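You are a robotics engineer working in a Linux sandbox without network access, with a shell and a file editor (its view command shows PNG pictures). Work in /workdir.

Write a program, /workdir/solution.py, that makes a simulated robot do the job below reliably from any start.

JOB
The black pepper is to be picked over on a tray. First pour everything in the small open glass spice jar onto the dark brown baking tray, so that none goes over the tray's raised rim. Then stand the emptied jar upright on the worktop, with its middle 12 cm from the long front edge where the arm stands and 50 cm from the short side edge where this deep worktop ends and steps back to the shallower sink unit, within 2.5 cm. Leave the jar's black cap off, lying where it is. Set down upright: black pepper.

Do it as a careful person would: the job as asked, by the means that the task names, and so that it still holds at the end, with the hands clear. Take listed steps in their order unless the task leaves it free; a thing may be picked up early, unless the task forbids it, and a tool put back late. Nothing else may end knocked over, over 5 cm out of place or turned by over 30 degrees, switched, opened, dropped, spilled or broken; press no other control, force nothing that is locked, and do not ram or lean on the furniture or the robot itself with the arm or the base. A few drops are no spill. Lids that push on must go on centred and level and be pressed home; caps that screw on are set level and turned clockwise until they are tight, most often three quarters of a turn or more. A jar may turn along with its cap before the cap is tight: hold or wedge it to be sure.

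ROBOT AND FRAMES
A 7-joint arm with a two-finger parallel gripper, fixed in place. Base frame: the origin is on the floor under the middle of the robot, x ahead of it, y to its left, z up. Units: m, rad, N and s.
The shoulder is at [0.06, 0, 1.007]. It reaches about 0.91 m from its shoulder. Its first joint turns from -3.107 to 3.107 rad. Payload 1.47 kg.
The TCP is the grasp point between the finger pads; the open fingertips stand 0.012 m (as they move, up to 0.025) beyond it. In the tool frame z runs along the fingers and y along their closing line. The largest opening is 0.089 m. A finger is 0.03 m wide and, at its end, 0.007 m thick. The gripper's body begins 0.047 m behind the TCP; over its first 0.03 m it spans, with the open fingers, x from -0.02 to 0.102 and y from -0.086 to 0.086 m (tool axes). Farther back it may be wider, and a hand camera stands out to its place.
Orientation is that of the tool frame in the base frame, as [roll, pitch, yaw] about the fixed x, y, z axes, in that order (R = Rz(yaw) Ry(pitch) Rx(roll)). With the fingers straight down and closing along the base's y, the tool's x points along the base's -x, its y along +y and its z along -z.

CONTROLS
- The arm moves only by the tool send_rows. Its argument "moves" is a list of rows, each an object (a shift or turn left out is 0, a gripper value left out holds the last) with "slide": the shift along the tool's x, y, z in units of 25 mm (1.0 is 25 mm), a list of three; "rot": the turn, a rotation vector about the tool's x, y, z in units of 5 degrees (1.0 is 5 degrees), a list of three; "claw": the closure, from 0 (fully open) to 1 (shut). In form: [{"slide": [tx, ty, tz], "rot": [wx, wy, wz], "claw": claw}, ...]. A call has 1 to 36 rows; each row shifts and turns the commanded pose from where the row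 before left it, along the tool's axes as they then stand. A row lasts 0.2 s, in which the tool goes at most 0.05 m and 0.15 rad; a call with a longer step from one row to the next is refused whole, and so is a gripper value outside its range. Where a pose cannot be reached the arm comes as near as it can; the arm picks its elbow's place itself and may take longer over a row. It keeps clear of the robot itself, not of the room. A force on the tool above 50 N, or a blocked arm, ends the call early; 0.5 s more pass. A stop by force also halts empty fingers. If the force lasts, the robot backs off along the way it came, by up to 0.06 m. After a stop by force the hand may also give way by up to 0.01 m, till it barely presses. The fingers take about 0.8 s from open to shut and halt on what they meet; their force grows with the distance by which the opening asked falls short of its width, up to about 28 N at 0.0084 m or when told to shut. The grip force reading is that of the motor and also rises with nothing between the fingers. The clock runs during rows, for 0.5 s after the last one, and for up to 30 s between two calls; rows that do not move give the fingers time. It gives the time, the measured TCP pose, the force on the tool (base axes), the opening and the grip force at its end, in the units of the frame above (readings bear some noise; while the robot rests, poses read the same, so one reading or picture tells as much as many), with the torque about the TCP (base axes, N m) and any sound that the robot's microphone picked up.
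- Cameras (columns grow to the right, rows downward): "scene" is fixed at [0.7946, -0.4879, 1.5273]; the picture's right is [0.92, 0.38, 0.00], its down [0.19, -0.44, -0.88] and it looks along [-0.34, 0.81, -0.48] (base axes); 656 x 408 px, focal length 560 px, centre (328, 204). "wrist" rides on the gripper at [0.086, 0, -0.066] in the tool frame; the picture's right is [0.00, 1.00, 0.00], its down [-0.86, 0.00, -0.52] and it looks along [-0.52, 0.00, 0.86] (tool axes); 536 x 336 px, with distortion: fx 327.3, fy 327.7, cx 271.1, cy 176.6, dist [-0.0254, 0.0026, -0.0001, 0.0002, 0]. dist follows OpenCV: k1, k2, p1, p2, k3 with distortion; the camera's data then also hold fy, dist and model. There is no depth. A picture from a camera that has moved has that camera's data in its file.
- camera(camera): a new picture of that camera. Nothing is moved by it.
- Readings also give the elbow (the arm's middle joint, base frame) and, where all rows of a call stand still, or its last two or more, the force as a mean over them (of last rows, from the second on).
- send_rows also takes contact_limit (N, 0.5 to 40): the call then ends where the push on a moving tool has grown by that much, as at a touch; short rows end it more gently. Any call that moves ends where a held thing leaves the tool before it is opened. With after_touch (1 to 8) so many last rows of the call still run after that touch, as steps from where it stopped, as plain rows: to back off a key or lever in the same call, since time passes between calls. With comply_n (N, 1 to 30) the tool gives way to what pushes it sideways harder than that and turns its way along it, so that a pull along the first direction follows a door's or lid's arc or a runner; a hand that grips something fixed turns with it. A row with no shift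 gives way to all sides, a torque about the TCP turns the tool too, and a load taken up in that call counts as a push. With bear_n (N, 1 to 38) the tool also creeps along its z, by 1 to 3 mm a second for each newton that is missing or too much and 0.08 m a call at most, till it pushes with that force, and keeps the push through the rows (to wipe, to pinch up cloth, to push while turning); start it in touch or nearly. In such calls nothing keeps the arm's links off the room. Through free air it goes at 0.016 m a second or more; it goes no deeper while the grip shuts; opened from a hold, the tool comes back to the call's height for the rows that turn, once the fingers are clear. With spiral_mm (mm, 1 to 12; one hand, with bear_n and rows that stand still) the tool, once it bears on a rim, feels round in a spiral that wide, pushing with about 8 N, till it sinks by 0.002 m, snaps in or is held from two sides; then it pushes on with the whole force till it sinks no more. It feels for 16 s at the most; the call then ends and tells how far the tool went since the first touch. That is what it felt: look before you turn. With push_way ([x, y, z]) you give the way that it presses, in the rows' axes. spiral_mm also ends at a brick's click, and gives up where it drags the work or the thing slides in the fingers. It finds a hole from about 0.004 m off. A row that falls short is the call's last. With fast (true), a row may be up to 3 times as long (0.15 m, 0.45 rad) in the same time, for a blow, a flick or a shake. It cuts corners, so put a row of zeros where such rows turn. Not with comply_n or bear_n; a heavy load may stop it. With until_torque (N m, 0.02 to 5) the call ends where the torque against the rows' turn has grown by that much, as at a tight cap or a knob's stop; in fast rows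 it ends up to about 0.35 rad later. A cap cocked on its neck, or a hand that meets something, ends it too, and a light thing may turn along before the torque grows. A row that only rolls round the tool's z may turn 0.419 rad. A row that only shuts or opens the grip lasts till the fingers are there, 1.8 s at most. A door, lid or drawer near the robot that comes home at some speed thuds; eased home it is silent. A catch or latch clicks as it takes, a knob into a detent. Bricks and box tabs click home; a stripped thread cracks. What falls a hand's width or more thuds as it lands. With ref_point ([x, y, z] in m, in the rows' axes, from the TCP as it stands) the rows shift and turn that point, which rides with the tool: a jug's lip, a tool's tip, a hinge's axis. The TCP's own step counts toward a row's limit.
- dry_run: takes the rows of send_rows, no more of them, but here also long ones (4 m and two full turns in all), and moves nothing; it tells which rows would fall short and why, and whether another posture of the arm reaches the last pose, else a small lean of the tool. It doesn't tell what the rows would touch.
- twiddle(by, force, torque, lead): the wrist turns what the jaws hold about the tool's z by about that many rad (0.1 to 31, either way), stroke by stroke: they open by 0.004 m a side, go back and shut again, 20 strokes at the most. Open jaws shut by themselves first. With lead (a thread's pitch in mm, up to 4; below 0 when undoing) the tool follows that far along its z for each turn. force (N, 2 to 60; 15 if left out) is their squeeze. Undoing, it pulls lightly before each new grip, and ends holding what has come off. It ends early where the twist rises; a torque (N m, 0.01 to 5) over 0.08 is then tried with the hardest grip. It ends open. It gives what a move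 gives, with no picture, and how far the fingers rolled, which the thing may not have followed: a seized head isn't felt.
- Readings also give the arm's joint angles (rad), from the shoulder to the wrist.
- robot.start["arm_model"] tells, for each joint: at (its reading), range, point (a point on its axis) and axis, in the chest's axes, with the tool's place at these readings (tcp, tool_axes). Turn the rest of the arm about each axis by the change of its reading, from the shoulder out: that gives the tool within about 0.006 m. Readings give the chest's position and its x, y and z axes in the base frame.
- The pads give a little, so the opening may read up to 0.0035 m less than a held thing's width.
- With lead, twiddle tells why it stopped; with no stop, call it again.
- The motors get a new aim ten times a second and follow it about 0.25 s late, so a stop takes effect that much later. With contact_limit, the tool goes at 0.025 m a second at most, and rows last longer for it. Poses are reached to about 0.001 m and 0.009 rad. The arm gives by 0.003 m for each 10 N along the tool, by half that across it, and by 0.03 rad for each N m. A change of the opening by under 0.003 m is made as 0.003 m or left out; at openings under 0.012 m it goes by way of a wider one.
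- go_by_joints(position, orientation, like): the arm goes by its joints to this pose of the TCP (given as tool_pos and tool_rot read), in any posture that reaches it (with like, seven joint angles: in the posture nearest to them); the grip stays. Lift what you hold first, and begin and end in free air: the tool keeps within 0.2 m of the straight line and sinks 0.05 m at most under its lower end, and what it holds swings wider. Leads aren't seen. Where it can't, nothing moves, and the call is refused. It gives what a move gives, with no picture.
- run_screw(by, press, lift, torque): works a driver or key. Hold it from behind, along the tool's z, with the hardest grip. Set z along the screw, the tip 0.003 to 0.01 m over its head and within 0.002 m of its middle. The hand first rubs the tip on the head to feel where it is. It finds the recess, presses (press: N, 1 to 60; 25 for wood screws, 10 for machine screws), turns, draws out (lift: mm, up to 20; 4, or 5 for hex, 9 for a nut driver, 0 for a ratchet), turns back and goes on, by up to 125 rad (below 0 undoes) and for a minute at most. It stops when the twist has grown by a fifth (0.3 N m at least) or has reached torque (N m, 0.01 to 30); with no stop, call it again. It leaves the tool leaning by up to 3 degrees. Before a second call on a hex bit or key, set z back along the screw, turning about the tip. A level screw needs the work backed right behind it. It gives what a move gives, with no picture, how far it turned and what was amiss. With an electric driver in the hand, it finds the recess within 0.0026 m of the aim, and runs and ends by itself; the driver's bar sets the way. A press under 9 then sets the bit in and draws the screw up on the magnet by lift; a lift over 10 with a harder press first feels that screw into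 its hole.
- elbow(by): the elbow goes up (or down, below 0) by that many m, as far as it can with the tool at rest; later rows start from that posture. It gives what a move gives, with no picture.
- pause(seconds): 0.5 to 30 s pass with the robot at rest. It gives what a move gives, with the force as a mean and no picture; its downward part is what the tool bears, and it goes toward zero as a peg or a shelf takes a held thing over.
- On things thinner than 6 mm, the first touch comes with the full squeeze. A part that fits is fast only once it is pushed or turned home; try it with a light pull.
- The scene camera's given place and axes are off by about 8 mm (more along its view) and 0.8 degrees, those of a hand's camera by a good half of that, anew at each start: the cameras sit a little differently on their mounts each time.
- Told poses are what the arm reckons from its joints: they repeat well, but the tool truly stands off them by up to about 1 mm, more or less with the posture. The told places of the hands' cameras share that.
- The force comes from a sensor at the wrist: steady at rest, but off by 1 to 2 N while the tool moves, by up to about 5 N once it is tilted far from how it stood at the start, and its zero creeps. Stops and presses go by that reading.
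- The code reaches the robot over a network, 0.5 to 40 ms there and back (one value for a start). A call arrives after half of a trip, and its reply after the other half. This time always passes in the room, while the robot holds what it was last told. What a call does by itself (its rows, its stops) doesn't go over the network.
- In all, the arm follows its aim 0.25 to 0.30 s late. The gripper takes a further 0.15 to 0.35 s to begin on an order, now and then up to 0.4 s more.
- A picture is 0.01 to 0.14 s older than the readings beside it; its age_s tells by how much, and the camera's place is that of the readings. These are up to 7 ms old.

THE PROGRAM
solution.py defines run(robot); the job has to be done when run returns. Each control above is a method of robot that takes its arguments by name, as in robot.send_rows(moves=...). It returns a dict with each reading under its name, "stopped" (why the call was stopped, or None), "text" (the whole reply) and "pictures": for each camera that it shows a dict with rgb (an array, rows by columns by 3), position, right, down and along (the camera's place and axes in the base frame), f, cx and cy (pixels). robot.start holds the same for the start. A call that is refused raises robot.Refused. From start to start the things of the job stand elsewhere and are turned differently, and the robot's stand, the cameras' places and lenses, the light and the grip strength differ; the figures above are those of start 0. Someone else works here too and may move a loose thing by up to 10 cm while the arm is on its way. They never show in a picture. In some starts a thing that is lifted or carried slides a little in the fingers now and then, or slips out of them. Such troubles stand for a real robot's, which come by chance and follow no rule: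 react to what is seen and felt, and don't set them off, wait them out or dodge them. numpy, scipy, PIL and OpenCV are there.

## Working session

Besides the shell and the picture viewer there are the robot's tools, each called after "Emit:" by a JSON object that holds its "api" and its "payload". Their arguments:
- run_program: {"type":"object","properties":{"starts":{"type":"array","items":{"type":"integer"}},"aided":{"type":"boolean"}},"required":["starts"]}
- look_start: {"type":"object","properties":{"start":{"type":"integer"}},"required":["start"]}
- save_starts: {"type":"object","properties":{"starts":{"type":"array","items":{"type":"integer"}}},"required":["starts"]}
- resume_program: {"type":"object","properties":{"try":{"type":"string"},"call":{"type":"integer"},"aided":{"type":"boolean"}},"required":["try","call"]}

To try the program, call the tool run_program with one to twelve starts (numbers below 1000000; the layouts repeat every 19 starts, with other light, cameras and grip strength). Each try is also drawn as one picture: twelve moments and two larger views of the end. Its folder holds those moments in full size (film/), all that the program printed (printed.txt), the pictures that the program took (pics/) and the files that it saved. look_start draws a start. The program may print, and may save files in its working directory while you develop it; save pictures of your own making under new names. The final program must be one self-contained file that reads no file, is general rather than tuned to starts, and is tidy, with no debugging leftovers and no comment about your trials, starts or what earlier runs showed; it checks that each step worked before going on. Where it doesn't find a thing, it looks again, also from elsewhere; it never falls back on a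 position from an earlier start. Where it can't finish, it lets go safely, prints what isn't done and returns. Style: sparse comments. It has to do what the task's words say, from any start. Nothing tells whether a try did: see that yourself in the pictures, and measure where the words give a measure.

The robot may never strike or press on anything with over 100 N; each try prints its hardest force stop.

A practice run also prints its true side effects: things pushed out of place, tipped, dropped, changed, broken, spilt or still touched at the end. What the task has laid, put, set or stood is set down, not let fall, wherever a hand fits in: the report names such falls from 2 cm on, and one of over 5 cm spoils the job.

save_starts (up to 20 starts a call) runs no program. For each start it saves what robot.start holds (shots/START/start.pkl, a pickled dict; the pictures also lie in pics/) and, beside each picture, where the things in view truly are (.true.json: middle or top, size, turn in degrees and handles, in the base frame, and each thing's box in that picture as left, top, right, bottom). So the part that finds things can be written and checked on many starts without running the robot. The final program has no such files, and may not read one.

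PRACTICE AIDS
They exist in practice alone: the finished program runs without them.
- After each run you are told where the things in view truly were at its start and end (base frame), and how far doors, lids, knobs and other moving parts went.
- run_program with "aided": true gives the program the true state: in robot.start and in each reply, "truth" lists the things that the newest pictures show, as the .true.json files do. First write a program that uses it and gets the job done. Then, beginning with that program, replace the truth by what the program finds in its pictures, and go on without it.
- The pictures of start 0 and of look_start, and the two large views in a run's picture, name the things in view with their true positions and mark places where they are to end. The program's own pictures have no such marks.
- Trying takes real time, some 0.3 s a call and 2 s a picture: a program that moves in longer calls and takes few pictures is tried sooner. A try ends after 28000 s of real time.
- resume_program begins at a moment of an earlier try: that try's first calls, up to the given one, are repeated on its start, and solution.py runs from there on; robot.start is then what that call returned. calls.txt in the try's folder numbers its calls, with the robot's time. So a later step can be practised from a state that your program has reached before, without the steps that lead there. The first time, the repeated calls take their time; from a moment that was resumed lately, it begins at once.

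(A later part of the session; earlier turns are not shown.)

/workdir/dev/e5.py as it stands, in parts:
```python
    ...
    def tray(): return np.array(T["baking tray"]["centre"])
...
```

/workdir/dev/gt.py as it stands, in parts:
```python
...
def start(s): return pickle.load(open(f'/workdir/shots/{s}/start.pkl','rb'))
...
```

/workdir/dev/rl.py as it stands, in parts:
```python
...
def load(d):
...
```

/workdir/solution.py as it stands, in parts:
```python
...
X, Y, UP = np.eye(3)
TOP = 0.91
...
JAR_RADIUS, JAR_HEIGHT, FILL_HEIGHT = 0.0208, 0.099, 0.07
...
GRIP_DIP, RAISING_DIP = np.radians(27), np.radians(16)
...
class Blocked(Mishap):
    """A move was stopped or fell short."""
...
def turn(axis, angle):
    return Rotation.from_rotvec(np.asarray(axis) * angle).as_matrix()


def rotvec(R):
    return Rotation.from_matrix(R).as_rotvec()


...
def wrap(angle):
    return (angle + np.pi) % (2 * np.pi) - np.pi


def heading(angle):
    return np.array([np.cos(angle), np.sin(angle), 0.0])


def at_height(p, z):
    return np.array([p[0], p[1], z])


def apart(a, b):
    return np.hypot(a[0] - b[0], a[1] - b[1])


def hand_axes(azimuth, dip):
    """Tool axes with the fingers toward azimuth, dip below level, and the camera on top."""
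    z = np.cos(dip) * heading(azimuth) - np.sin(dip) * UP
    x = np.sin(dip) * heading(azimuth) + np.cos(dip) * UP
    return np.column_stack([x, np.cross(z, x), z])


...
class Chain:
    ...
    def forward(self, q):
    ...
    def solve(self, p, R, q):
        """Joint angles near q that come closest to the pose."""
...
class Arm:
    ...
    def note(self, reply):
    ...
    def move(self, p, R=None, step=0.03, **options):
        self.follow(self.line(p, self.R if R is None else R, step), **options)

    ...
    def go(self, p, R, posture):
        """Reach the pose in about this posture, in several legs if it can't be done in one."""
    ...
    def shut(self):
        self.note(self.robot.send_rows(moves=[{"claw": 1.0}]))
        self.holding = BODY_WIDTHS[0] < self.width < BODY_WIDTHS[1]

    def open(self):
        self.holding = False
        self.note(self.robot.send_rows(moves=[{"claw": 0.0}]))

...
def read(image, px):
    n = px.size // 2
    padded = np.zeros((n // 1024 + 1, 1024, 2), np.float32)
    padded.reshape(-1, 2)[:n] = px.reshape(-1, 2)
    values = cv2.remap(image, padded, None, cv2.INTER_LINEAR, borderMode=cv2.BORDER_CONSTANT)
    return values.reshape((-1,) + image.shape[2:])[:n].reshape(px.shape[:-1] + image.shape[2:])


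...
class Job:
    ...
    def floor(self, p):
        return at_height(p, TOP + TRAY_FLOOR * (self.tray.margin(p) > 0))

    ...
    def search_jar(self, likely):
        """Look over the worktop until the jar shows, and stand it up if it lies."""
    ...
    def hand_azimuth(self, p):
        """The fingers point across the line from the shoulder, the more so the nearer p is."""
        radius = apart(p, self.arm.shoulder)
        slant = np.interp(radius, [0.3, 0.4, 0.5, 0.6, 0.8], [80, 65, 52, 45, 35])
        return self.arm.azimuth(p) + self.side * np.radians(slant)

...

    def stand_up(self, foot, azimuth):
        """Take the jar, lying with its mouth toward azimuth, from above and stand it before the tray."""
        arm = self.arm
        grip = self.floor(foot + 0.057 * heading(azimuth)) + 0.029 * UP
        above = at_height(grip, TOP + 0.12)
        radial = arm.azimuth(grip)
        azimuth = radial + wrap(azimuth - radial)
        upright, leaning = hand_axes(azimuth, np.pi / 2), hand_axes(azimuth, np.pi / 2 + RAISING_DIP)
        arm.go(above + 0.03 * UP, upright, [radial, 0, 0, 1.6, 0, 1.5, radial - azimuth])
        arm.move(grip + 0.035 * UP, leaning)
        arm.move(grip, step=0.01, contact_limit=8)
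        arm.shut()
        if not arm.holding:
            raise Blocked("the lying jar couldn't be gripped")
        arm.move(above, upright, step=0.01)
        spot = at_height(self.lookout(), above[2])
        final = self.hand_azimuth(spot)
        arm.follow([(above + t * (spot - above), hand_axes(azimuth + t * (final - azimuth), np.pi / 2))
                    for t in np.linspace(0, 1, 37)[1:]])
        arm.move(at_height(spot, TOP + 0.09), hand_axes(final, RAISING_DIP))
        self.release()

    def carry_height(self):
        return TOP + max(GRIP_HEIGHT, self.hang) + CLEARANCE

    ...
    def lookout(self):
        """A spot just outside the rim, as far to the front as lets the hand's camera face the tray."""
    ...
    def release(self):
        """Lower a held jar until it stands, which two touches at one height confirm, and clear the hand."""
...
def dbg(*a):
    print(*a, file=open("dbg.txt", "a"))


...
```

Emit:
{"api": "run_program", "payload": {"starts": [1,12,3,5,7,9,14,16], "aided": true}}

```text
start 1: the program ran to its end; ended at 512 s after 318 calls; force stops 0; side effects: spice tipped; picture: runs/027_start1/film.png
truly, at the start (base frame, m): black pepper jar middle [0.482, 0.49, 0.96], turned -155.0 degrees; baking tray middle [0.191, 0.726, 0.922], turned -88.0 degrees; lid middle [-0.13, 0.4, 0.919], turned 0.0 degrees
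truly, at the end (base frame, m): black pepper jar middle [0.161, 0.761, 0.936], turned -64.0 degrees; baking tray middle [0.191, 0.726, 0.922], turned -88.0 degrees; bag of grated cheese middle [0.222, 0.932, 0.921]; wooden spoon middle [-0.08, 0.68, 0.918], turned 92.0 degrees; pepper mill middle [0.295, 1.034, 1.0], turned 0.0 degrees; fusilli box middle [0.07, 1.11, 1.005], turned 5.0 degrees; top pan unit pan drawer middle [0.039, 0.491, 0.784], slid to 0.0 (shut 0.0, open 0.475); stock pot lid middle [-0.18, 1.0, 1.124], turned 10.0 degrees
truly, parts that move: top pan unit pan drawer slides from 0 (shut) to 475 (open) mm: 0 at the start, 0 to 0 on the way, 0 at the end; front left knob turns from 0 (shut) to 305 (open) degrees: -0 at the start, -0 to -0 on the way, -0 at the end
Stopped: the arm fell short.
Not done: the pepper wasn't seen poured out on the tray.
Not done: the jar wasn't seen standing at its spot.

start 12: the program ran to its end; ended at 483 s after 311 calls; force stops 0; side effects: spice tipped; spice was dropped, not set down; picture: runs/027_start12/film.png
truly, at the start (base frame, m): black pepper jar middle [0.379, 0.263, 0.96], turned -144.0 degrees; baking tray middle [0.693, 0.449, 0.922], turned -37.0 degrees; front ledge top [0.948, -0.183, 0.91], turned -45.0 degrees
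truly, at the end (base frame, m): black pepper jar middle [0.623, 0.418, 0.936], turned 134.0 degrees; baking tray middle [0.693, 0.449, 0.922], turned -37.0 degrees; wooden spoon middle [0.53, 0.644, 0.918], turned 47.0 degrees; lid middle [0.297, 0.481, 0.919], turned -45.0 degrees; bag of grated cheese middle [0.922, 0.608, 0.921]; cereal bowl middle [0.417, 0.757, 0.944], turned -45.0 degrees
truly, parts that move: top pan unit pan drawer slides from 0 (shut) to 475 (open) mm: 0 at the start, 0 to 0 on the way, 0 at the end
Stopped: the arm fell short.
Not done: the pepper wasn't seen poured out on the tray.
Not done: the jar wasn't seen standing at its spot.

start 3: the program ran to its end; ended at 194 s after 78 calls; force stops 0; side effects: none; picture: runs/027_start3/film.png
truly, at the start (base frame, m): black pepper jar middle [0.413, -0.23, 0.96], turned -135.0 degrees; baking tray middle [0.655, -0.117, 0.922], turned -100.0 degrees; front ledge top [0.39, -0.8, 0.91], turned -90.0 degrees
truly, at the end (base frame, m): black pepper jar middle [0.371, -0.112, 0.96], turned -125.0 degrees; baking tray middle [0.652, -0.116, 0.922], turned -100.0 degrees; front ledge top [0.39, -0.8, 0.91], turned -90.0 degrees; lid middle [0.4, 0.13, 0.919], turned -90.0 degrees; top pan unit pan drawer middle [0.491, -0.039, 0.784], slid to 0.0 (shut 0.0, open 0.475); wooden spoon middle [0.68, 0.08, 0.918], turned 2.0 degrees; cereal bowl middle [0.68, 0.24, 0.944], turned -90.0 degrees
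truly, parts that move: top pan unit pan drawer slides from 0 (shut) to 475 (open) mm: 0 at the start, 0 to 0 on the way, 0 at the end

start 5: the program ran to its end; ended at 191 s after 92 calls; force stops 0; side effects: none; picture: runs/027_start5/film.png
truly, at the start (base frame, m): black pepper jar middle [0.276, -0.469, 0.96], turned -83.0 degrees; baking tray middle [0.48, -0.551, 0.922], turned 137.0 degrees
truly, at the end (base frame, m): black pepper jar middle [0.29, -0.305, 0.96], turned -57.0 degrees; baking tray middle [0.48, -0.551, 0.922], turned 137.0 degrees; lid middle [0.481, -0.155, 0.919], turned -135.0 degrees; top pan unit pan drawer middle [0.425, -0.339, 0.784], slid to 0.0 (shut 0.0, open 0.475); wooden spoon middle [0.644, -0.389, 0.918], turned -43.0 degrees
truly, parts that move: top pan unit pan drawer slides from 0 (shut) to 475 (open) mm: 0 at the start, 0 to 0 on the way, 0 at the end

start 7: the program ran to its end; ended at 188 s after 86 calls; force stops 0; side effects: none; picture: runs/027_start7/film.png
truly, at the start (base frame, m): black pepper jar middle [0.684, 0.054, 0.96], turned 159.0 degrees; baking tray middle [0.592, 0.537, 0.922], turned -45.0 degrees; front ledge top [0.912, -0.148, 0.91], turned -45.0 degrees
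truly, at the end (base frame, m): black pepper jar middle [0.411, 0.328, 0.96], turned 171.0 degrees; baking tray middle [0.592, 0.537, 0.922], turned -45.0 degrees; front ledge top [0.912, -0.148, 0.91], turned -45.0 degrees; lid middle [0.261, 0.516, 0.919], turned -45.0 degrees
truly, parts that move: oven mode dial turns from 0 (shut) to 270 (open) degrees: 0 at the start, 0 to 0 on the way, 0 at the end

start 9: the program ran to its end; ended at 255 s after 131 calls; force stops 0; side effects: none; picture: runs/027_start9/film.png
truly, at the start (base frame, m): black pepper jar middle [0.249, 0.318, 0.96], turned 3.0 degrees; baking tray middle [0.478, 0.488, 0.922], turned -129.0 degrees; lid middle [0.085, 0.552, 0.919], turned -45.0 degrees; top pan unit pan drawer middle [0.268, 0.496, 0.784], slid to 0.0 (shut 0.0, open 0.475)
truly, at the end (base frame, m): black pepper jar middle [0.236, 0.36, 0.96], turned -36.0 degrees; baking tray middle [0.478, 0.488, 0.922], turned -129.0 degrees; lid middle [0.085, 0.552, 0.919], turned -45.0 degrees
truly, parts that move: top pan unit pan drawer slides from 0 (shut) to 475 (open) mm: 0 at the start, 0 to 0 on the way, 0 at the end

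start 14: the program ran to its end; ended at 185 s after 75 calls; force stops 0; side effects: none; picture: runs/027_start14/film.png
truly, at the start (base frame, m): black pepper jar middle [0.198, 0.389, 0.96], turned -10.0 degrees; baking tray middle [0.546, 0.504, 0.922], turned -49.0 degrees; front ledge top [0.735, -0.113, 0.91], turned -45.0 degrees; oven mode dial middle [0.482, -0.055, 0.818], turned to 0.0 degrees (shut 0.0, open 270.0)
truly, at the end (base frame, m): black pepper jar middle [0.235, 0.361, 0.96], turned -7.0 degrees; baking tray middle [0.546, 0.504, 0.922], turned -49.0 degrees; lid middle [0.085, 0.552, 0.919], turned -45.0 degrees
truly, parts that move: oven mode dial turns from 0 (shut) to 270 (open) degrees: 0 at the start, 0 to 0 on the way, 0 at the end; top pan unit pan drawer slides from 0 (shut) to 475 (open) mm: 0 at the start, 0 to 0 on the way, 0 at the end

start 16: the program ran to its end; ended at 192 s after 92 calls; force stops 0; side effects: none; picture: runs/027_start16/film.png
truly, at the start (base frame, m): black pepper jar middle [0.665, 0.156, 0.96], turned 144.0 degrees; baking tray middle [0.69, 0.523, 0.922], turned -45.0 degrees; front ledge top [0.948, -0.184, 0.91], turned -45.0 degrees
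truly, at the end (base frame, m): black pepper jar middle [0.446, 0.298, 0.96], turned 166.0 degrees; baking tray middle [0.69, 0.523, 0.922], turned -45.0 degrees; lid middle [0.297, 0.481, 0.919], turned -45.0 degrees; top pan unit pan drawer middle [0.48, 0.425, 0.784], slid to 0.0 (shut 0.0, open 0.475)
truly, parts that move: top pan unit pan drawer slides from 0 (shut) to 475 (open) mm: 0 at the start, 0 to 0 on the way, 0 at the end; middle pan unit pan drawer slides from 0 (shut) to 475 (open) mm: 0 at the start, 0 to 0 on the way, 0 at the end
```

```bash
cd /workdir; cp dev/sol_v9.py solution.py; for s in 1 12; do echo == $s; sed -n '1,60p' runs/027_start$s/dbg.txt | cut -c1-150; done; sed -n 85,125p runs/027_start1/calls.txt | cut -c1-200
```

```text
== 1
survey [-0.0015 -0.0003  0.0036 -0.0022  0.0016  0.003 ] goal [0.1088 0.3723 0.91  ] tray [0.189 0.729 0.91 ] 0.95 1.0 jar [0.486 0.493 0.91 ] 0.44
sight [0.4849 0.4903 0.91  ] 0.58
sight [0.4835 0.4919 0.91  ] 0.55
sight [0.4837 0.4928 0.91  ] 0.54
hang 0.049 [0.485 0.492 0.993] 0.042
stop -0.087 0.113
hang 0.049 [0.339 0.523 0.994] 0.042
hang 0.049 [0.228 0.545 0.994] 0.0416
tray [0.187 0.726 0.91 ] 0.94 0.73
stop 0.042 0.108
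hang 0.047 [0.175 0.646 0.994] 0.0416
hang 0.047 [0.125 0.742 0.993] 0.0416
over [0.189 0.732 0.91 ] 0.71 0.14
hang 0.047 [0.124 0.743 0.994] 0.0416
mishap FAKE x drop1@0.028+ 0.0416
stop 0.026 0.096
hang 0.077 [0.183 0.63  0.992] 0.0416
mishap the jar slid down in the fingers [0.183 0.63  0.992] 0.0416
down [0.1863 0.6754 0.9977] 0.0412
sight [0.1892 0.667  0.915 ] 0.47
sight [0.1895 0.6712 0.915 ] 0.46
sight [0.1897 0.6721 0.915 ] 0.54
hang 0.077 [0.19  0.672 0.994] 0.0412
mishap the jar slid down in the fingers [0.19  0.672 0.994] 0.0412
down [0.1896 0.6716 0.9941] 0.0412
sight [0.1889 0.6748 0.915 ] 0.6
sight [0.1898 0.6757 0.915 ] 0.57
sight [0.19  0.675 0.915] 0.54
hang 0.045 [0.191 0.674 0.992] 0.0412
hang 0.051 [0.228 0.546 0.992] 0.0412
tray [0.19  0.726 0.91 ] 0.88 0.72
stop -0.01 0.165
hang 0.049 [0.202 0.595 0.992] 0.0412
hang 0.047 [0.126 0.742 0.998] 0.0412
over [0.189 0.732 0.91 ] 0.67 0.13
mishap the jar slipped out of the fingers [0.124 0.742 1.017] 0.0
down [0.1236 0.7424 1.017 ] 0.0
sight [0.1235 0.6186 0.915 ] 0.26
search [0.064 0.619 0.91 ] 0.31
lying [0.126 0.747 0.931] 28 0.45
lying [0.126 0.747 0.936] 26 0.5
mishap the arm fell short [0.171 0.737 1.069] 0.0888
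down [0.1713 0.7373 1.0687] 0.0888
sight [0.1168 0.6193 0.915 ] 0.28
search [0.064 0.619 0.91 ] 0.35
lying [0.127 0.748 0.931] 26 0.46
lying [0.126 0.746 0.936] 26 0.47
mishap the arm fell short [0.172 0.737 1.067] 0.0888
down [0.1716 0.7372 1.0674] 0.0888
sight [0.1205 0.6193 0.915 ] 0.24
search [0.061 0.618 0.91 ] 0.32
lying [0.126 0.748 0.931] 26 0.48
lying [0.122 0.745 0.936] 26 0.43
mishap the arm fell short [0.168 0.736 1.069] 0.0888
down [0.1676 0.7364 1.0693] 0.0888
sight [0.123  0.6214 0.915 ] 0.23
search [0.062 0.616 0.91 ] 0.31
lying [0.126 0.747 0.931] 26 0.49
lying [0.126 0.745 0.936] 26 0.48
mishap the arm fell short [0.171 0.735 1.068] 0.0888
== 12
survey [ 0.0025 -0.0004 -0.0041 -0.0013  0.0095  0.0032] goal [0.4475 0.2876 0.91  ] tray [0.69 0.45 0.91] 0.92 0.97 jar [0.379 0.262 0.91 ] 0.6
sight [0.3808 0.263  0.91  ] 0.62
sight [0.3817 0.2623 0.91  ] 0.64
sight [0.3819 0.2623 0.91  ] 0.62
hang 0.053 [0.382 0.262 0.994] 0.0424
stop -0.08 0.034
hang 0.053 [0.534 0.261 0.997] 0.0424
hang 0.053 [0.568 0.261 0.996] 0.0424
tray [0.692 0.448 0.91 ] 0.94 0.69
mishap FAKE x drop0@0.016 0.0
mishap the jar slipped out of the fingers [0.595 0.335 0.997] 0.0
down [0.5951 0.3348 0.9974] 0.0
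sight [0.6257 0.4178 0.915 ] 0.21
search [0.627 0.417 0.91 ] 0.3
lying [0.594 0.384 0.931] 46 0.52
lying [0.592 0.382 0.936] 46 0.43
mishap the arm fell short [0.62  0.414 1.064] 0.0888
down [0.6195 0.4141 1.0641] 0.0888
sight [0.6802 0.2858 0.915 ] 0.22
search [0.628 0.418 0.91 ] 0.31
lying [0.593 0.384 0.931] 46 0.51
lying [0.592 0.383 0.936] 46 0.44
mishap the arm fell short [0.62  0.415 1.065] 0.0888
down [0.62   0.4152 1.0648] 0.0888
sight [0.6303 0.4097 0.915 ] 0.21
search [0.628 0.418 0.91 ] 0.3
lying [0.594 0.385 0.931] 46 0.5
lying [0.591 0.382 0.936] 46 0.46
mishap the arm fell short [0.619 0.414 1.064] 0.0888
down [0.6193 0.4139 1.0642] 0.0888
sight [0.6783 0.2851 0.915 ] 0.2
search [0.596 0.384 0.91 ] 0.33
lying [0.593 0.384 0.931] 46 0.51
lying [0.592 0.382 0.936] 44 0.43
mishap the arm fell short [0.619 0.412 1.064] 0.0888
down [0.6189 0.4116 1.0635] 0.0888
sight [0.6802 0.2858 0.915 ] 0.2
search [0.628 0.418 0.91 ] 0.32
lying [0.592 0.384 0.931] 44 0.49
lying [0.592 0.381 0.936] 46 0.45
mishap the arm fell short [0.62  0.413 1.065] 0.0888
down [0.6198 0.4129 1.065 ] 0.0888
sight [0.6797 0.2851 0.915 ] 0.22
search [0.628 0.418 0.91 ] 0.34
lying [0.593 0.384 0.931] 46 0.52
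lying [0.592 0.383 0.936] 44 0.45
mishap the arm fell short [0.619 0.413 1.066] 0.0888
down [0.6193 0.4131 1.0655] 0.0888
sight [0.6264 0.4164 0.915 ] 0.2
search [0.629 0.418 0.91 ] 0.32
lying [0.594 0.385 0.931] 46 0.51
lying [0.591 0.382 0.936] 44 0.46
mishap the arm fell short [0.619 0.413 1.066] 0.0888
down [0.6187 0.4127 1.0664] 0.0888
sight [0.6795 0.2851 0.915 ] 0.2
search [0.628 0.418 0.91 ] 0.31
lying [0.594 0.384 0.931] 46 0.5
lying [0.591 0.382 0.936] 46 0.46
mishap the arm fell short [0.619 0.413 1.065] 0.0888
down [0.6194 0.4132 1.0654] 0.0888
85 139.4 s camera
86 140.3 s send_rows
87 147.5 s send_rows
88 147.5 s camera
89 155.4 s send_rows
90 161.3 s send_rows
91 163.3 s pause
92 167.3 s send_rows
93 169.0 s send_rows
94 171.0 s send_rows
95 173.1 s send_rows
96 175.1 s go_by_joints
97 175.2 s camera
98 176.0 s send_rows
99 178.5 s go_by_joints
100 178.5 s camera
101 179.4 s go_by_joints
102 179.4 s camera
103 188.4 s go_by_joints
104 188.4 s camera
105 189.7 s go_by_joints
106 189.8 s camera
107 196.2 s go_by_joints
108 197.4 s go_by_joints
109 198.6 s go_by_joints
110 199.7 s send_rows
111 200.7 s send_rows
112 201.4 s send_rows
113 204.8 s go_by_joints
114 204.8 s camera
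115 205.7 s send_rows
116 208.2 s go_by_joints
117 208.2 s camera
118 209.0 s go_by_joints
119 209.0 s camera
120 219.2 s go_by_joints
121 219.2 s camera
122 220.5 s go_by_joints
123 220.5 s camera
124 227.6 s go_by_joints
125 228.7 s go_by_joints
```

View /workdir/runs/027_start12/film.png

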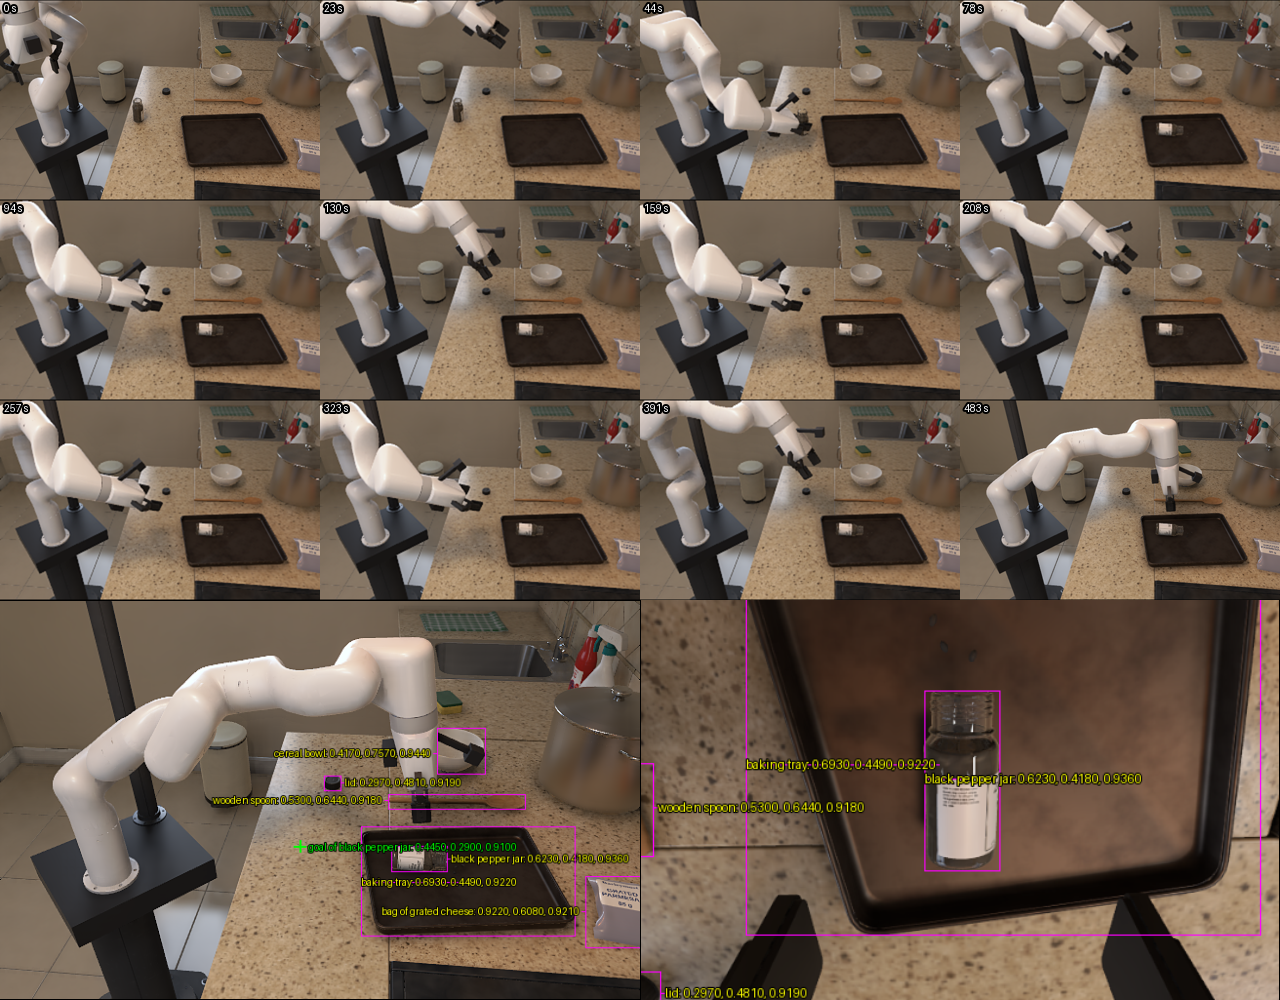

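```bash
cd /workdir; for d in runs/0*; do [ -f $d/dbg.txt ] || continue; if grep -q FAKE $d/dbg.txt; then f=F; else f=-; fi; grep -H "^mishap" $d/dbg.txt | grep -v "fell short" | grep -v FAKE | sed "s/^runs\///; s/\/dbg.txt:mishap/ $f/" ; done | grep " - " | cut -c1-140; ls runs | cut -c1-3 | uniq -c | tr '\n' ' '
```

```text
013_start77 - the jar slipped out of the fingers [0.481 0.49  1.022] 0.0323
013_start77 - the jar slipped out of the fingers [0.481 0.49  1.022] 0.0328
014_start72 - the jar slid down in the fingers [0.398 0.2   1.021] 0.0411
014_start72 - the jar slipped out of the fingers [0.479 0.2   1.022] 0.0241
016_start87 - the jar slipped out of the fingers [ 0.456 -0.506  1.02 ] 0.0327
016_start87 - the jar slid down in the fingers [ 0.42  -0.33   1.033] 0.0424
016_start88 - the jar slid down in the fingers [0.381 0.264 0.989] 0.0413
017_start110 - the jar slid down in the fingers [0.561 0.24  1.021] 0.0422
017_start110 - the jar slid down in the fingers [0.556 0.241 0.99 ] 0.0411
017_start110 - the jar slipped out of the fingers [0.586 0.315 1.027] 0.0241
017_start99 - the jar slid down in the fingers [ 0.306 -0.322  0.989] 0.0427
018_start117 - the jar slid down in the fingers [0.458 0.05  0.997] 0.042
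018_start118 - the jar slid down in the fingers [ 0.304 -0.324  0.997] 0.0429
018_start118 - the jar slid down in the fingers [ 0.303 -0.321  0.997] 0.0421
018_start118 - the jar slid down in the fingers [ 0.304 -0.322  0.997] 0.0411
020_start144 - the jar slid down in the fingers [ 0.373 -0.369  0.997] 0.0413
020_start144 - the jar slipped out of the fingers [ 0.446 -0.313  0.998] 0.0308
020_start147 - the jar slid down in the fingers [0.456 0.267 0.997] 0.0423
021_start155 - the jar slid down in the fingers [0.459 0.051 0.998] 0.0424
021_start156 - the jar slid down in the fingers [ 0.306 -0.325  0.997] 0.0424
021_start158 - the jar slid down in the fingers [0.414 0.216 0.997] 0.0416
021_start158 - the jar slid down in the fingers [0.414 0.223 0.998] 0.0416
021_start158 - the jar slid down in the fingers [0.562 0.472 0.996] 0.0396
021_start158 - the jar slid down in the fingers [0.504 0.278 1.004] 0.0335
021_start158 - the jar slid down in the fingers [0.484 0.203 0.996] 0.0413
021_start158 - the jar slid down in the fingers [0.486 0.208 0.998] 0.0413
021_start158 - the tray's place stayed uncertain [0.479 0.196 0.997] 0.0413
024_start174 - the jar slid down in the fingers [ 0.412 -0.231  0.993] 0.0412
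024_start174 - the jar slid down in the fingers [ 0.41  -0.228  0.994] 0.0416
025_start191 - the jar slid down in the fingers [0.482 0.491 0.993] 0.0419
      1 002       1 003       1 004       1 005       2 006       8 007      12 008      10 009       9 010       2 011      12 012      12 013       4 014       8 015      12 016      12 017      12 018      12 019      12 020      12 021       3 022      12 023      12 024      12 025      12 026       8 027 
```

```bash
cd /workdir/dev; cat > t26.py <<'EOF'
import sys,pickle;sys.path.insert(0,'/workdir')
from solution import *
st=pickle.load(open('/workdir/shots/0/start.pkl','rb'))
ch=Chain(st);sh=at_height(ch.points[1],TOP)
def reach(Rf,back,th):
    best=0
    for r in np.arange(0.4,0.95,0.01):
        R=Rf(th);p=sh+r*X+0.036*UP-back*R[:,2]
        q=ch.solve(p,R,[0,0,0,1.6,0,1.5,-th]);P,A,_,_=ch.forward(q)
        if np.linalg.norm(P-p)<0.002 and np.linalg.norm(rotvec(A@R.T))<0.01: best=r
    return round(best,2)
for name,Rf in (('raise',lambda th:hand_axes(th,np.pi/2+RAISING_DIP)),('up',lambda th:hand_axes(th,np.pi/2)),
   ('t25',lambda th:turn(Y,-np.radians(25))@hand_axes(th,np.pi/2)),('t35',lambda th:turn(Y,-np.radians(35))@hand_axes(th,np.pi/2))):
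    for back in (0,0.1):
        print(name,back,[reach(Rf,back,np.radians(t)) for t in (0,45,90,135,170)],Rf(0)[:,2].round(2))
EOF
python3 t26.py; cd ..; python3 - <<'EOF'
import glob,json,numpy as np
for s in range(19):
    for f in glob.glob(f'/workdir/shots/{s}/pics/*scene*.true.json')+glob.glob(f'/workdir/shots/{s}/*scene*.true.json'):
        t=json.load(open(f)); t=t if isinstance(t,list) else t.get('things',t)
        for x in t:
            if 'tray' in x['name']: print(s,round(np.hypot(x['centre'][0]-.06,x['centre'][1]),2),end=' | ')
EOF
```

```text
raise 0 [np.float64(0.62), np.float64(0.64), np.float64(0.7), np.float64(0.75), np.float64(0.77)] [-0.28 -0.   -0.96]
raise 0.1 [np.float64(0.55), np.float64(0.58), np.float64(0.66), np.float64(0.73), np.float64(0.76)] [-0.28 -0.   -0.96]
up 0 [np.float64(0.7), np.float64(0.7), np.float64(0.7), np.float64(0.7), np.float64(0.7)] [ 0.  0. -1.]
up 0.1 [np.float64(0.66), np.float64(0.66), np.float64(0.66), np.float64(0.66), np.float64(0.66)] [ 0.  0. -1.]
t25 0 [np.float64(0.81), np.float64(0.81), np.float64(0.81), np.float64(0.81), np.float64(0.81)] [ 0.42  0.   -0.91]
t25 0.1 [np.float64(0.82), np.float64(0.82), np.float64(0.82), np.float64(0.82), np.float64(0.82)] [ 0.42  0.   -0.91]
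t35 0 [np.float64(0.84), np.float64(0.84), np.float64(0.84), np.float64(0.84), np.float64(0.84)] [ 0.57  0.   -0.82]
t35 0.1 [np.float64(0.88), np.float64(0.88), np.float64(0.88), np.float64(0.88), np.float64(0.88)] [ 0.57  0.   -0.82]
0 0.73 | 1 0.74 | 2 0.78 | 3 0.61 | 4 0.72 | 5 0.69 | 6 0.69 | 7 0.76 | 8 0.69 | 9 0.64 | 10 0.72 | 11 0.72 | 12 0.78 | 13 0.64 | 14 0.7 | 15 0.72 | 16 0.82 | 17 0.79 | 18 0.77 | 
```

```bash
cd /workdir; python3 - <<'EOF'
s=open('solution.py').read()
old=s[s.index("    def stand_up"):s.index("    def carry_height")]
new='''    def take_lying(self, grip, R):
        arm, self.hang = self.arm, JAR_HEIGHT
        arm.move(grip - 0.035 * R[:, 2], R)
        arm.move(grip, step=0.01, contact_limit=8)
        arm.shut()
        if not arm.holding:
            raise Blocked("the lying jar couldn't be gripped")

    def draw_in(self, foot, azimuth):
        """Lay a jar that lies far out down near the arm; the hand leans back to reach it."""
        arm, radial = self.arm, self.arm.azimuth(foot)
        twist = wrap(2 * (azimuth - radial)) / 2
        R = turn(heading(radial - np.pi / 2), np.radians(25)) @ hand_axes(radial + twist, np.pi / 2)
        grip = self.floor(foot + 0.045 * heading(azimuth)) + JAR_RADIUS * UP - 0.015 * R[:, 2]
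        arm.go(grip - 0.1 * R[:, 2], R, [radial, 0.5, 0, 1.2, 0, 1.0, -twist])
        self.take_lying(grip, R)
        arm.move(grip + 0.03 * UP - 0.02 * heading(radial), step=0.01)
        arm.move(at_height(self.goal, arm.p[2]), step=0.01)
        self.release()

    def stand_up(self, foot, azimuth):
        """Take the jar, lying with its mouth toward azimuth, from above and stand it before the tray."""
        arm = self.arm
        grip = self.floor(foot + 0.057 * heading(azimuth)) + 0.029 * UP
        above = at_height(grip, TOP + 0.12)
        radial = arm.azimuth(grip)
        azimuth = radial + wrap(azimuth - radial)
        if apart(grip, arm.shoulder) > 0.625 - 0.025 * np.cos(azimuth - radial):
            self.draw_in(foot, azimuth)
            return self.search_jar([self.jar])
        upright = hand_axes(azimuth, np.pi / 2)
        arm.go(above + 0.03 * UP, upright, [radial, 0, 0, 1.6, 0, 1.5, radial - azimuth])
        self.take_lying(grip, hand_axes(azimuth, np.pi / 2 + RAISING_DIP))
        arm.move(above, upright, step=0.01)
        spot = at_height(self.lookout(), above[2])
        final = self.hand_azimuth(spot)
        arm.follow([(above + t * (spot - above), hand_axes(azimuth + t * (final - azimuth), np.pi / 2))
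                    for t in np.linspace(0, 1, 37)[1:]])
        arm.move(at_height(spot, TOP + 0.09), hand_axes(final, RAISING_DIP))
        self.release()

'''
s=s.replace(old,new)
s=s.replace("> 0.625 - 0.025 * np.cos(azimuth - radial):","> 0.59:")
open('solution.py','w').write(s)
EOF
cp solution.py dev/sol_v10.py
cat > dev/harness_pour.txt <<'EOF'


import os
rng = np.random.default_rng(int.from_bytes(os.urandom(4), "little"))
PLAN = [int(rng.choice([11, 14, 17, 22, 30, 40]))]
_follow, _init = Arm.follow, Job.__init__
def init(self, robot):
    _init(self, robot); self.arm.job = self
def follow(self, poses, **o):
    if self.holding and len(poses) == 62 and not o and PLAN:
        k = PLAN.pop()
        _follow(self, poses[:k])
        self.robot.send_rows(moves=[{"claw": 0.45}])
        r = self.robot.send_rows(moves=[{"claw": 1.0}])
        dbg("mishap FAKE x pourdrop%d" % k, r["width"])
        self.note(r)
        return _follow(self, poses[k:])
    _follow(self, poses, **o)
Arm.follow, Job.__init__ = follow, init
EOF
python3 -c "import numpy as np;print(len(np.r_[0:95:5, 96:181:2]))"; cat dev/sol_v10.py dev/harness_pour.txt > solution.py
```

```text
62
```

Emit:
{"api": "run_program", "payload": {"starts": [1,12,3,5,16,9], "aided": true}}

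```text
start 1: the program ran to its end; ended at 404 s after 287 calls; force stops 0; side effects: spice tipped; picture: runs/028_start1/film.png
truly, at the start (base frame, m): black pepper jar middle [0.482, 0.49, 0.96], turned -155.0 degrees; baking tray middle [0.191, 0.726, 0.922], turned -88.0 degrees; lid middle [-0.13, 0.4, 0.919], turned 0.0 degrees
truly, at the end (base frame, m): black pepper jar middle [0.109, 0.37, 0.96], turned 107.0 degrees; baking tray middle [0.191, 0.723, 0.922], turned -88.0 degrees; lid middle [-0.13, 0.4, 0.919], turned 0.0 degrees
truly, parts that move: top pan unit pan drawer slides from 0 (shut) to 475 (open) mm: 0 at the start, 0 to 0 on the way, 0 at the end; front left knob turns from 0 (shut) to 305 (open) degrees: -0 at the start, -0 to -0 on the way, -0 at the end
Stopped: the jar couldn't be gripped.
Not done: the jar wasn't seen standing at its spot.

start 12: the program ran to its end; ended at 475 s after 316 calls; force stops 0; side effects: spice tipped; picture: runs/028_start12/film.png
truly, at the start (base frame, m): black pepper jar middle [0.379, 0.263, 0.96], turned -144.0 degrees; baking tray middle [0.693, 0.449, 0.922], turned -37.0 degrees; front ledge top [0.948, -0.183, 0.91], turned -45.0 degrees
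truly, at the end (base frame, m): black pepper jar middle [0.788, 0.508, 0.936], turned -18.0 degrees; baking tray middle [0.693, 0.449, 0.922], turned -37.0 degrees; wooden spoon middle [0.53, 0.644, 0.918], turned 47.0 degrees; bag of grated cheese middle [0.922, 0.608, 0.921]
truly, parts that move: top pan unit pan drawer slides from 0 (shut) to 475 (open) mm: 0 at the start, 0 to 0 on the way, 0 at the end
Stopped: the arm fell short.
Not done: the pepper wasn't seen poured out on the tray.
Not done: the jar wasn't seen standing at its spot.

start 3: the program ran to its end; ended at 253 s after 110 calls; force stops 0; side effects: none; picture: runs/028_start3/film.png
truly, at the start (base frame, m): black pepper jar middle [0.413, -0.23, 0.96], turned -135.0 degrees; baking tray middle [0.655, -0.117, 0.922], turned -100.0 degrees; front ledge top [0.39, -0.8, 0.91], turned -90.0 degrees
truly, at the end (base frame, m): black pepper jar middle [0.37, -0.108, 0.96], turned -109.0 degrees; baking tray middle [0.656, -0.118, 0.922], turned -100.0 degrees; front ledge top [0.39, -0.8, 0.91], turned -90.0 degrees; lid middle [0.4, 0.13, 0.919], turned -90.0 degrees; top pan unit pan drawer middle [0.491, -0.039, 0.784], slid to 0.0 (shut 0.0, open 0.475); wooden spoon middle [0.68, 0.08, 0.918], turned 2.0 degrees; cereal bowl middle [0.68, 0.24, 0.944], turned -90.0 degrees
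truly, parts that move: top pan unit pan drawer slides from 0 (shut) to 475 (open) mm: 0 at the start, 0 to 0 on the way, 0 at the end; front left knob turns from 0 (shut) to 305 (open) degrees: -0 at the start, -0 to -0 on the way, -0 at the end

start 5: the program ran to its end; ended at 107 s after 53 calls; force stops 0; side effects: none; picture: runs/028_start5/film.png
truly, at the start (base frame, m): black pepper jar middle [0.276, -0.469, 0.96], turned -83.0 degrees; baking tray middle [0.48, -0.551, 0.922], turned 137.0 degrees
truly, at the end (base frame, m): black pepper jar middle [0.291, -0.304, 0.96], turned -76.0 degrees; baking tray middle [0.48, -0.551, 0.922], turned 137.0 degrees; lid middle [0.481, -0.155, 0.919], turned -135.0 degrees; top pan unit pan drawer middle [0.425, -0.339, 0.784], slid to 0.0 (shut 0.0, open 0.475); wooden spoon middle [0.644, -0.389, 0.918], turned -43.0 degrees
truly, parts that move: top pan unit pan drawer slides from 0 (shut) to 475 (open) mm: 0 at the start, 0 to 0 on the way, 0 at the end

start 16: the program ran to its end; ended at 332 s after 171 calls; force stops 0; side effects: none; picture: runs/028_start16/film.png
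truly, at the start (base frame, m): black pepper jar middle [0.665, 0.156, 0.96], turned 144.0 degrees; baking tray middle [0.69, 0.523, 0.922], turned -45.0 degrees; front ledge top [0.948, -0.184, 0.91], turned -45.0 degrees
truly, at the end (base frame, m): black pepper jar middle [0.447, 0.289, 0.96], turned -134.0 degrees; baking tray middle [0.69, 0.524, 0.922], turned -45.0 degrees; lid middle [0.297, 0.481, 0.919], turned -45.0 degrees; top pan unit pan drawer middle [0.48, 0.425, 0.784], slid to 0.0 (shut 0.0, open 0.475)
truly, parts that move: top pan unit pan drawer slides from 0 (shut) to 475 (open) mm: 0 at the start, 0 to 0 on the way, 0 at the end; middle pan unit pan drawer slides from 0 (shut) to 475 (open) mm: 0 at the start, 0 to 0 on the way, 0 at the end

start 9: the program ran to its end; ended at 210 s after 106 calls; force stops 0; side effects: none; picture: runs/028_start9/film.png
truly, at the start (base frame, m): black pepper jar middle [0.249, 0.318, 0.96], turned 3.0 degrees; baking tray middle [0.478, 0.488, 0.922], turned -129.0 degrees; lid middle [0.085, 0.552, 0.919], turned -45.0 degrees; top pan unit pan drawer middle [0.268, 0.496, 0.784], slid to 0.0 (shut 0.0, open 0.475)
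truly, at the end (base frame, m): black pepper jar middle [0.241, 0.353, 0.96], turned -6.0 degrees; baking tray middle [0.478, 0.488, 0.922], turned -129.0 degrees; lid middle [0.085, 0.552, 0.919], turned -45.0 degrees
truly, parts that move: top pan unit pan drawer slides from 0 (shut) to 475 (open) mm: 0 at the start, 0 to 0 on the way, 0 at the end
```

```bash
cd /workdir; cp dev/sol_v10.py solution.py; for s in 1 12 3 16 9; do echo == $s; sed -n '/FAKE/,$p' runs/028_start$s/dbg.txt | head -48 | cut -c1-110; done
```

```text
== 1
mishap FAKE x pourdrop40 0.0
mishap the jar slipped out of the fingers [0.122 0.74  1.028] 0.0
down [0.1216 0.7399 1.0284] 0.0
sight [0.1432 0.7825 0.915 ] 0.45
sight [0.1431 0.7817 0.915 ] 0.48
sight [0.1413 0.7815 0.915 ] 0.32
sight [0.1408 0.7817 0.915 ] 0.37
hang 0.057 [0.141 0.781 0.993] 0.042
stop 0.091 0.23
hang 0.067 [0.148 0.76  1.001] 0.0424
stop 0.036 0.1
hang 0.067 [0.193 0.638 1.011] 0.0424
stop 0.02 0.084
hang 0.067 [0.198 0.622 1.012] 0.0424
stop 0.014 0.078
hang 0.069 [0.2   0.617 1.016] 0.0424
mishap the jar slid down in the fingers [0.2   0.617 1.016] 0.0424
down [0.1948 0.6624 1.0007] 0.0424
sight [0.1947 0.6637 0.915 ] 0.45
sight [0.195  0.6619 0.915 ] 0.35
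sight [0.1915 0.6635 0.915 ] 0.4
hang 0.063 [0.191 0.664 0.993] 0.0412
stop 0.006 0.068
hang 0.099 [0.207 0.609 1.006] 0.0412
mishap the jar slid down in the fingers [0.207 0.609 1.006] 0.0412
down [0.2009 0.6533 0.993 ] 0.0412
sight [0.1962 0.6615 0.915 ] 0.45
sight [0.1944 0.6641 0.915 ] 0.31
sight [0.193 0.662 0.915] 0.39
hang 0.063 [0.193 0.661 0.994] 0.042
stop 0.002 0.064
hang 0.059 [0.209 0.604 1.006] 0.042
stop -0.003 0.058
hang 0.059 [0.211 0.599 1.006] 0.042
stop -0.009 0.053
hang 0.059 [0.212 0.594 1.013] 0.042
hang 0.059 [0.227 0.543 1.018] 0.042
tray [0.19 0.7  0.91] 0.85 0.79
stop -0.049 0.204
hang 0.061 [0.221 0.554 1.002] 0.042
stop -0.044 0.2
hang 0.059 [0.219 0.559 1.003] 0.042
stop -0.041 0.196
hang 0.059 [0.218 0.562 1.003] 0.042
stop -0.037 0.191
hang 0.059 [0.216 0.566 1.002] 0.042
stop -0.026 0.179
hang 0.059 [0.21  0.577 1.003] 0.042
== 12
mishap FAKE x pourdrop40 0.0
mishap the jar slipped out of the fingers [0.658 0.501 1.029] 0.0
down [0.6579 0.5009 1.0291] 0.0
sight [0.6802 0.5608 0.915 ] 0.2
search [0.533 0.4   0.91 ] 0.37
lying [0.81  0.553 0.931] 250 0.49
lying [0.806 0.551 0.936] 250 0.51
mishap the arm fell short [0.732 0.465 1.049] 0.0888
down [0.7317 0.465  1.0487] 0.0888
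sight [0.6885 0.5848 0.915 ] 0.19
search [0.533 0.4   0.91 ] 0.38
lying [0.81  0.554 0.931] 250 0.49
lying [0.806 0.552 0.936] 250 0.51
mishap the arm fell short [0.731 0.466 1.048] 0.0888
down [0.7311 0.4659 1.0484] 0.0888
sight [0.6795 0.5608 0.915 ] 0.2
search [0.533 0.4   0.91 ] 0.37
lying [0.81  0.553 0.931] 250 0.47
lying [0.807 0.551 0.936] 250 0.44
mishap the arm fell short [0.732 0.465 1.049] 0.0888
down [0.7316 0.4654 1.0491] 0.0888
sight [0.6878 0.5848 0.915 ] 0.2
search [0.533 0.4   0.91 ] 0.38
lying [0.81  0.554 0.931] 250 0.5
lying [0.806 0.552 0.936] 250 0.5
mishap the arm fell short [0.731 0.467 1.049] 0.0888
down [0.7309 0.4666 1.0492] 0.0888
sight [0.7967 0.5054 0.915 ] 0.21
search [0.527 0.394 0.91 ] 0.3
lying [0.809 0.553 0.931] 250 0.48
lying [0.805 0.549 0.936] 250 0.43
mishap the arm fell short [0.731 0.465 1.049] 0.0888
down [0.7308 0.4649 1.0487] 0.0888
sight [0.7958 0.5038 0.915 ] 0.21
search [0.533 0.4   0.91 ] 0.37
lying [0.809 0.553 0.931] 250 0.47
lying [0.806 0.551 0.936] 250 0.51
mishap the arm fell short [0.731 0.465 1.049] 0.0888
down [0.7311 0.4653 1.0489] 0.0888
sight [0.7854 0.4754 0.915 ] 0.21
search [0.533 0.4   0.91 ] 0.38
lying [0.81  0.554 0.931] 250 0.47
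lying [0.805 0.551 0.936] 250 0.49
mishap the arm fell short [0.73  0.465 1.048] 0.0888
down [0.7299 0.4648 1.0476] 0.0888
sight [0.6804 0.5601 0.915 ] 0.22
search [0.533 0.4   0.91 ] 0.38
lying [0.81  0.554 0.931] 250 0.49
== 3
mishap FAKE x pourdrop40 0.0
mishap the jar slipped out of the fingers [ 0.642 -0.174  1.029] 0.0
down [ 0.6415 -0.1737  1.0289] 0.0
sight [ 0.7817 -0.0448  0.915 ] 0.18
search [ 0.763 -0.228  0.91 ] 0.23
lying [ 0.784 -0.212  0.931] 80 0.5
lying [ 0.78  -0.21   0.936] 80 0.55
down [ 0.3717 -0.1103  0.9458] 0.0422
search [0.392 0.076 0.91 ] 0.34
lying [ 0.369 -0.156  0.931] 84 0.6
lying [ 0.369 -0.156  0.931] 84 0.56
down [0.4585 0.05   0.9686] 0.0413
sight [0.4654 0.0442 0.91  ] 0.63
sight [0.4656 0.0437 0.91  ] 0.62
sight [0.4672 0.0446 0.91  ] 0.59
hang 0.049 [0.468 0.045 0.993] 0.0413
hang 0.049 [0.459 0.051 0.993] 0.0413
tray [ 0.651 -0.103  0.91 ] 0.99 0.64
hang 0.049 [ 0.64  -0.174  0.994] 0.0413
over [ 0.663 -0.123  0.91 ] 0.73 0.19
hang 0.049 [ 0.642 -0.174  0.993] 0.0413
hang 0.049 [0.459 0.05  0.993] 0.0413
grain 180 0.030125592 0.20166753
down [ 0.3701 -0.1102  0.9598] 0.0413
sight [ 0.371 -0.11   0.91 ] 0.67
== 16
mishap FAKE x pourdrop11 0.0
mishap the jar slipped out of the fingers [0.622 0.55  1.001] 0.0
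down [0.6222 0.5501 1.0009] 0.0
sight [0.5395 0.4736 0.915 ] 0.33
search [0.674 0.652 0.91 ] 0.28
lying [0.61  0.592 0.931] 254 0.57
lying [0.609 0.591 0.936] 254 0.57
down [0.4475 0.2939 0.9432] 0.0428
search [0.348 0.154 0.91 ] 0.25
lying [0.466 0.342 0.931] 254 0.55
lying [0.465 0.34  0.931] 254 0.5
down [0.5753 0.3232 0.9686] 0.0412
sight [0.5785 0.3331 0.91  ] 0.55
sight [0.5787 0.331  0.91  ] 0.55
sight [0.5796 0.3312 0.91  ] 0.61
hang 0.055 [0.58  0.331 0.993] 0.042
hang 0.059 [0.576 0.323 0.999] 0.0408
tray [0.69  0.521 0.91 ] 0.98 0.68
stop -0.046 0.212
hang 0.099 [0.58  0.338 1.003] 0.0304
mishap the jar slid down in the fingers [0.58  0.338 1.003] 0.0304
down [0.58   0.3381 1.0032] 0.0237
sight [0.6632 0.3477 0.91  ] 0.31
search [0.552 0.275 0.91 ] 0.2
lying [0.571 0.324 0.931] 252 0.49
lying [0.572 0.323 0.931] 250 0.5
down [0.576  0.3226 0.9728] 0.0416
sight [0.582  0.3464 0.91  ] 0.52
sight [0.5815 0.3466 0.91  ] 0.56
sight [0.5817 0.3459 0.91  ] 0.54
hang 0.075 [0.582 0.345 0.993] 0.0412
mishap the jar slid down in the fingers [0.582 0.345 0.993] 0.0412
down [0.5818 0.3452 0.9837] 0.0412
sight [0.5827 0.3491 0.91  ] 0.55
sight [0.5822 0.3484 0.91  ] 0.58
sight [0.5831 0.347  0.91  ] 0.56
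hang 0.051 [0.583 0.347 0.993] 0.0412
hang 0.051 [0.576 0.322 0.993] 0.0412
tray [0.69  0.521 0.91 ] 0.99 0.65
stop 0.061 0.089
hang 0.051 [0.606 0.462 0.992] 0.0412
hang 0.049 [0.623 0.55  0.992] 0.0412
over [0.688 0.528 0.91 ] 0.77 0.24
hang 0.047 [0.622 0.551 0.994] 0.0412
hang 0.051 [0.576 0.323 0.993] 0.0412
grain 180 0.026280066 0.2402383
down [0.4463 0.2918 0.9601] 0.0412
sight [0.4458 0.2911 0.91  ] 0.62
== 9
mishap FAKE x pourdrop17 0.0426
hang 0.099 [0.428 0.528 0.997] 0.0422
mishap the jar slid down in the fingers [0.428 0.528 0.997] 0.0422
down [0.4273 0.5272 0.9804] 0.041
sight [0.4295 0.5137 0.915 ] 0.49
sight [0.4325 0.5146 0.915 ] 0.53
sight [0.4311 0.5169 0.915 ] 0.56
hang 0.049 [0.431 0.516 0.993] 0.0414
hang 0.055 [0.425 0.294 0.992] 0.041
tray [0.473 0.489 0.91 ] 0.96 0.65
hang 0.057 [0.428 0.526 1.   ] 0.0407
over [0.481 0.495 0.91 ] 0.81 0.17
hang 0.061 [0.43  0.526 1.001] 0.0407
hang 0.059 [0.425 0.292 1.004] 0.0407
grain 180 0.036745153 0.24484584
down [0.2333 0.3622 0.9602] 0.0407
sight [0.2395 0.3541 0.91  ] 0.62
```

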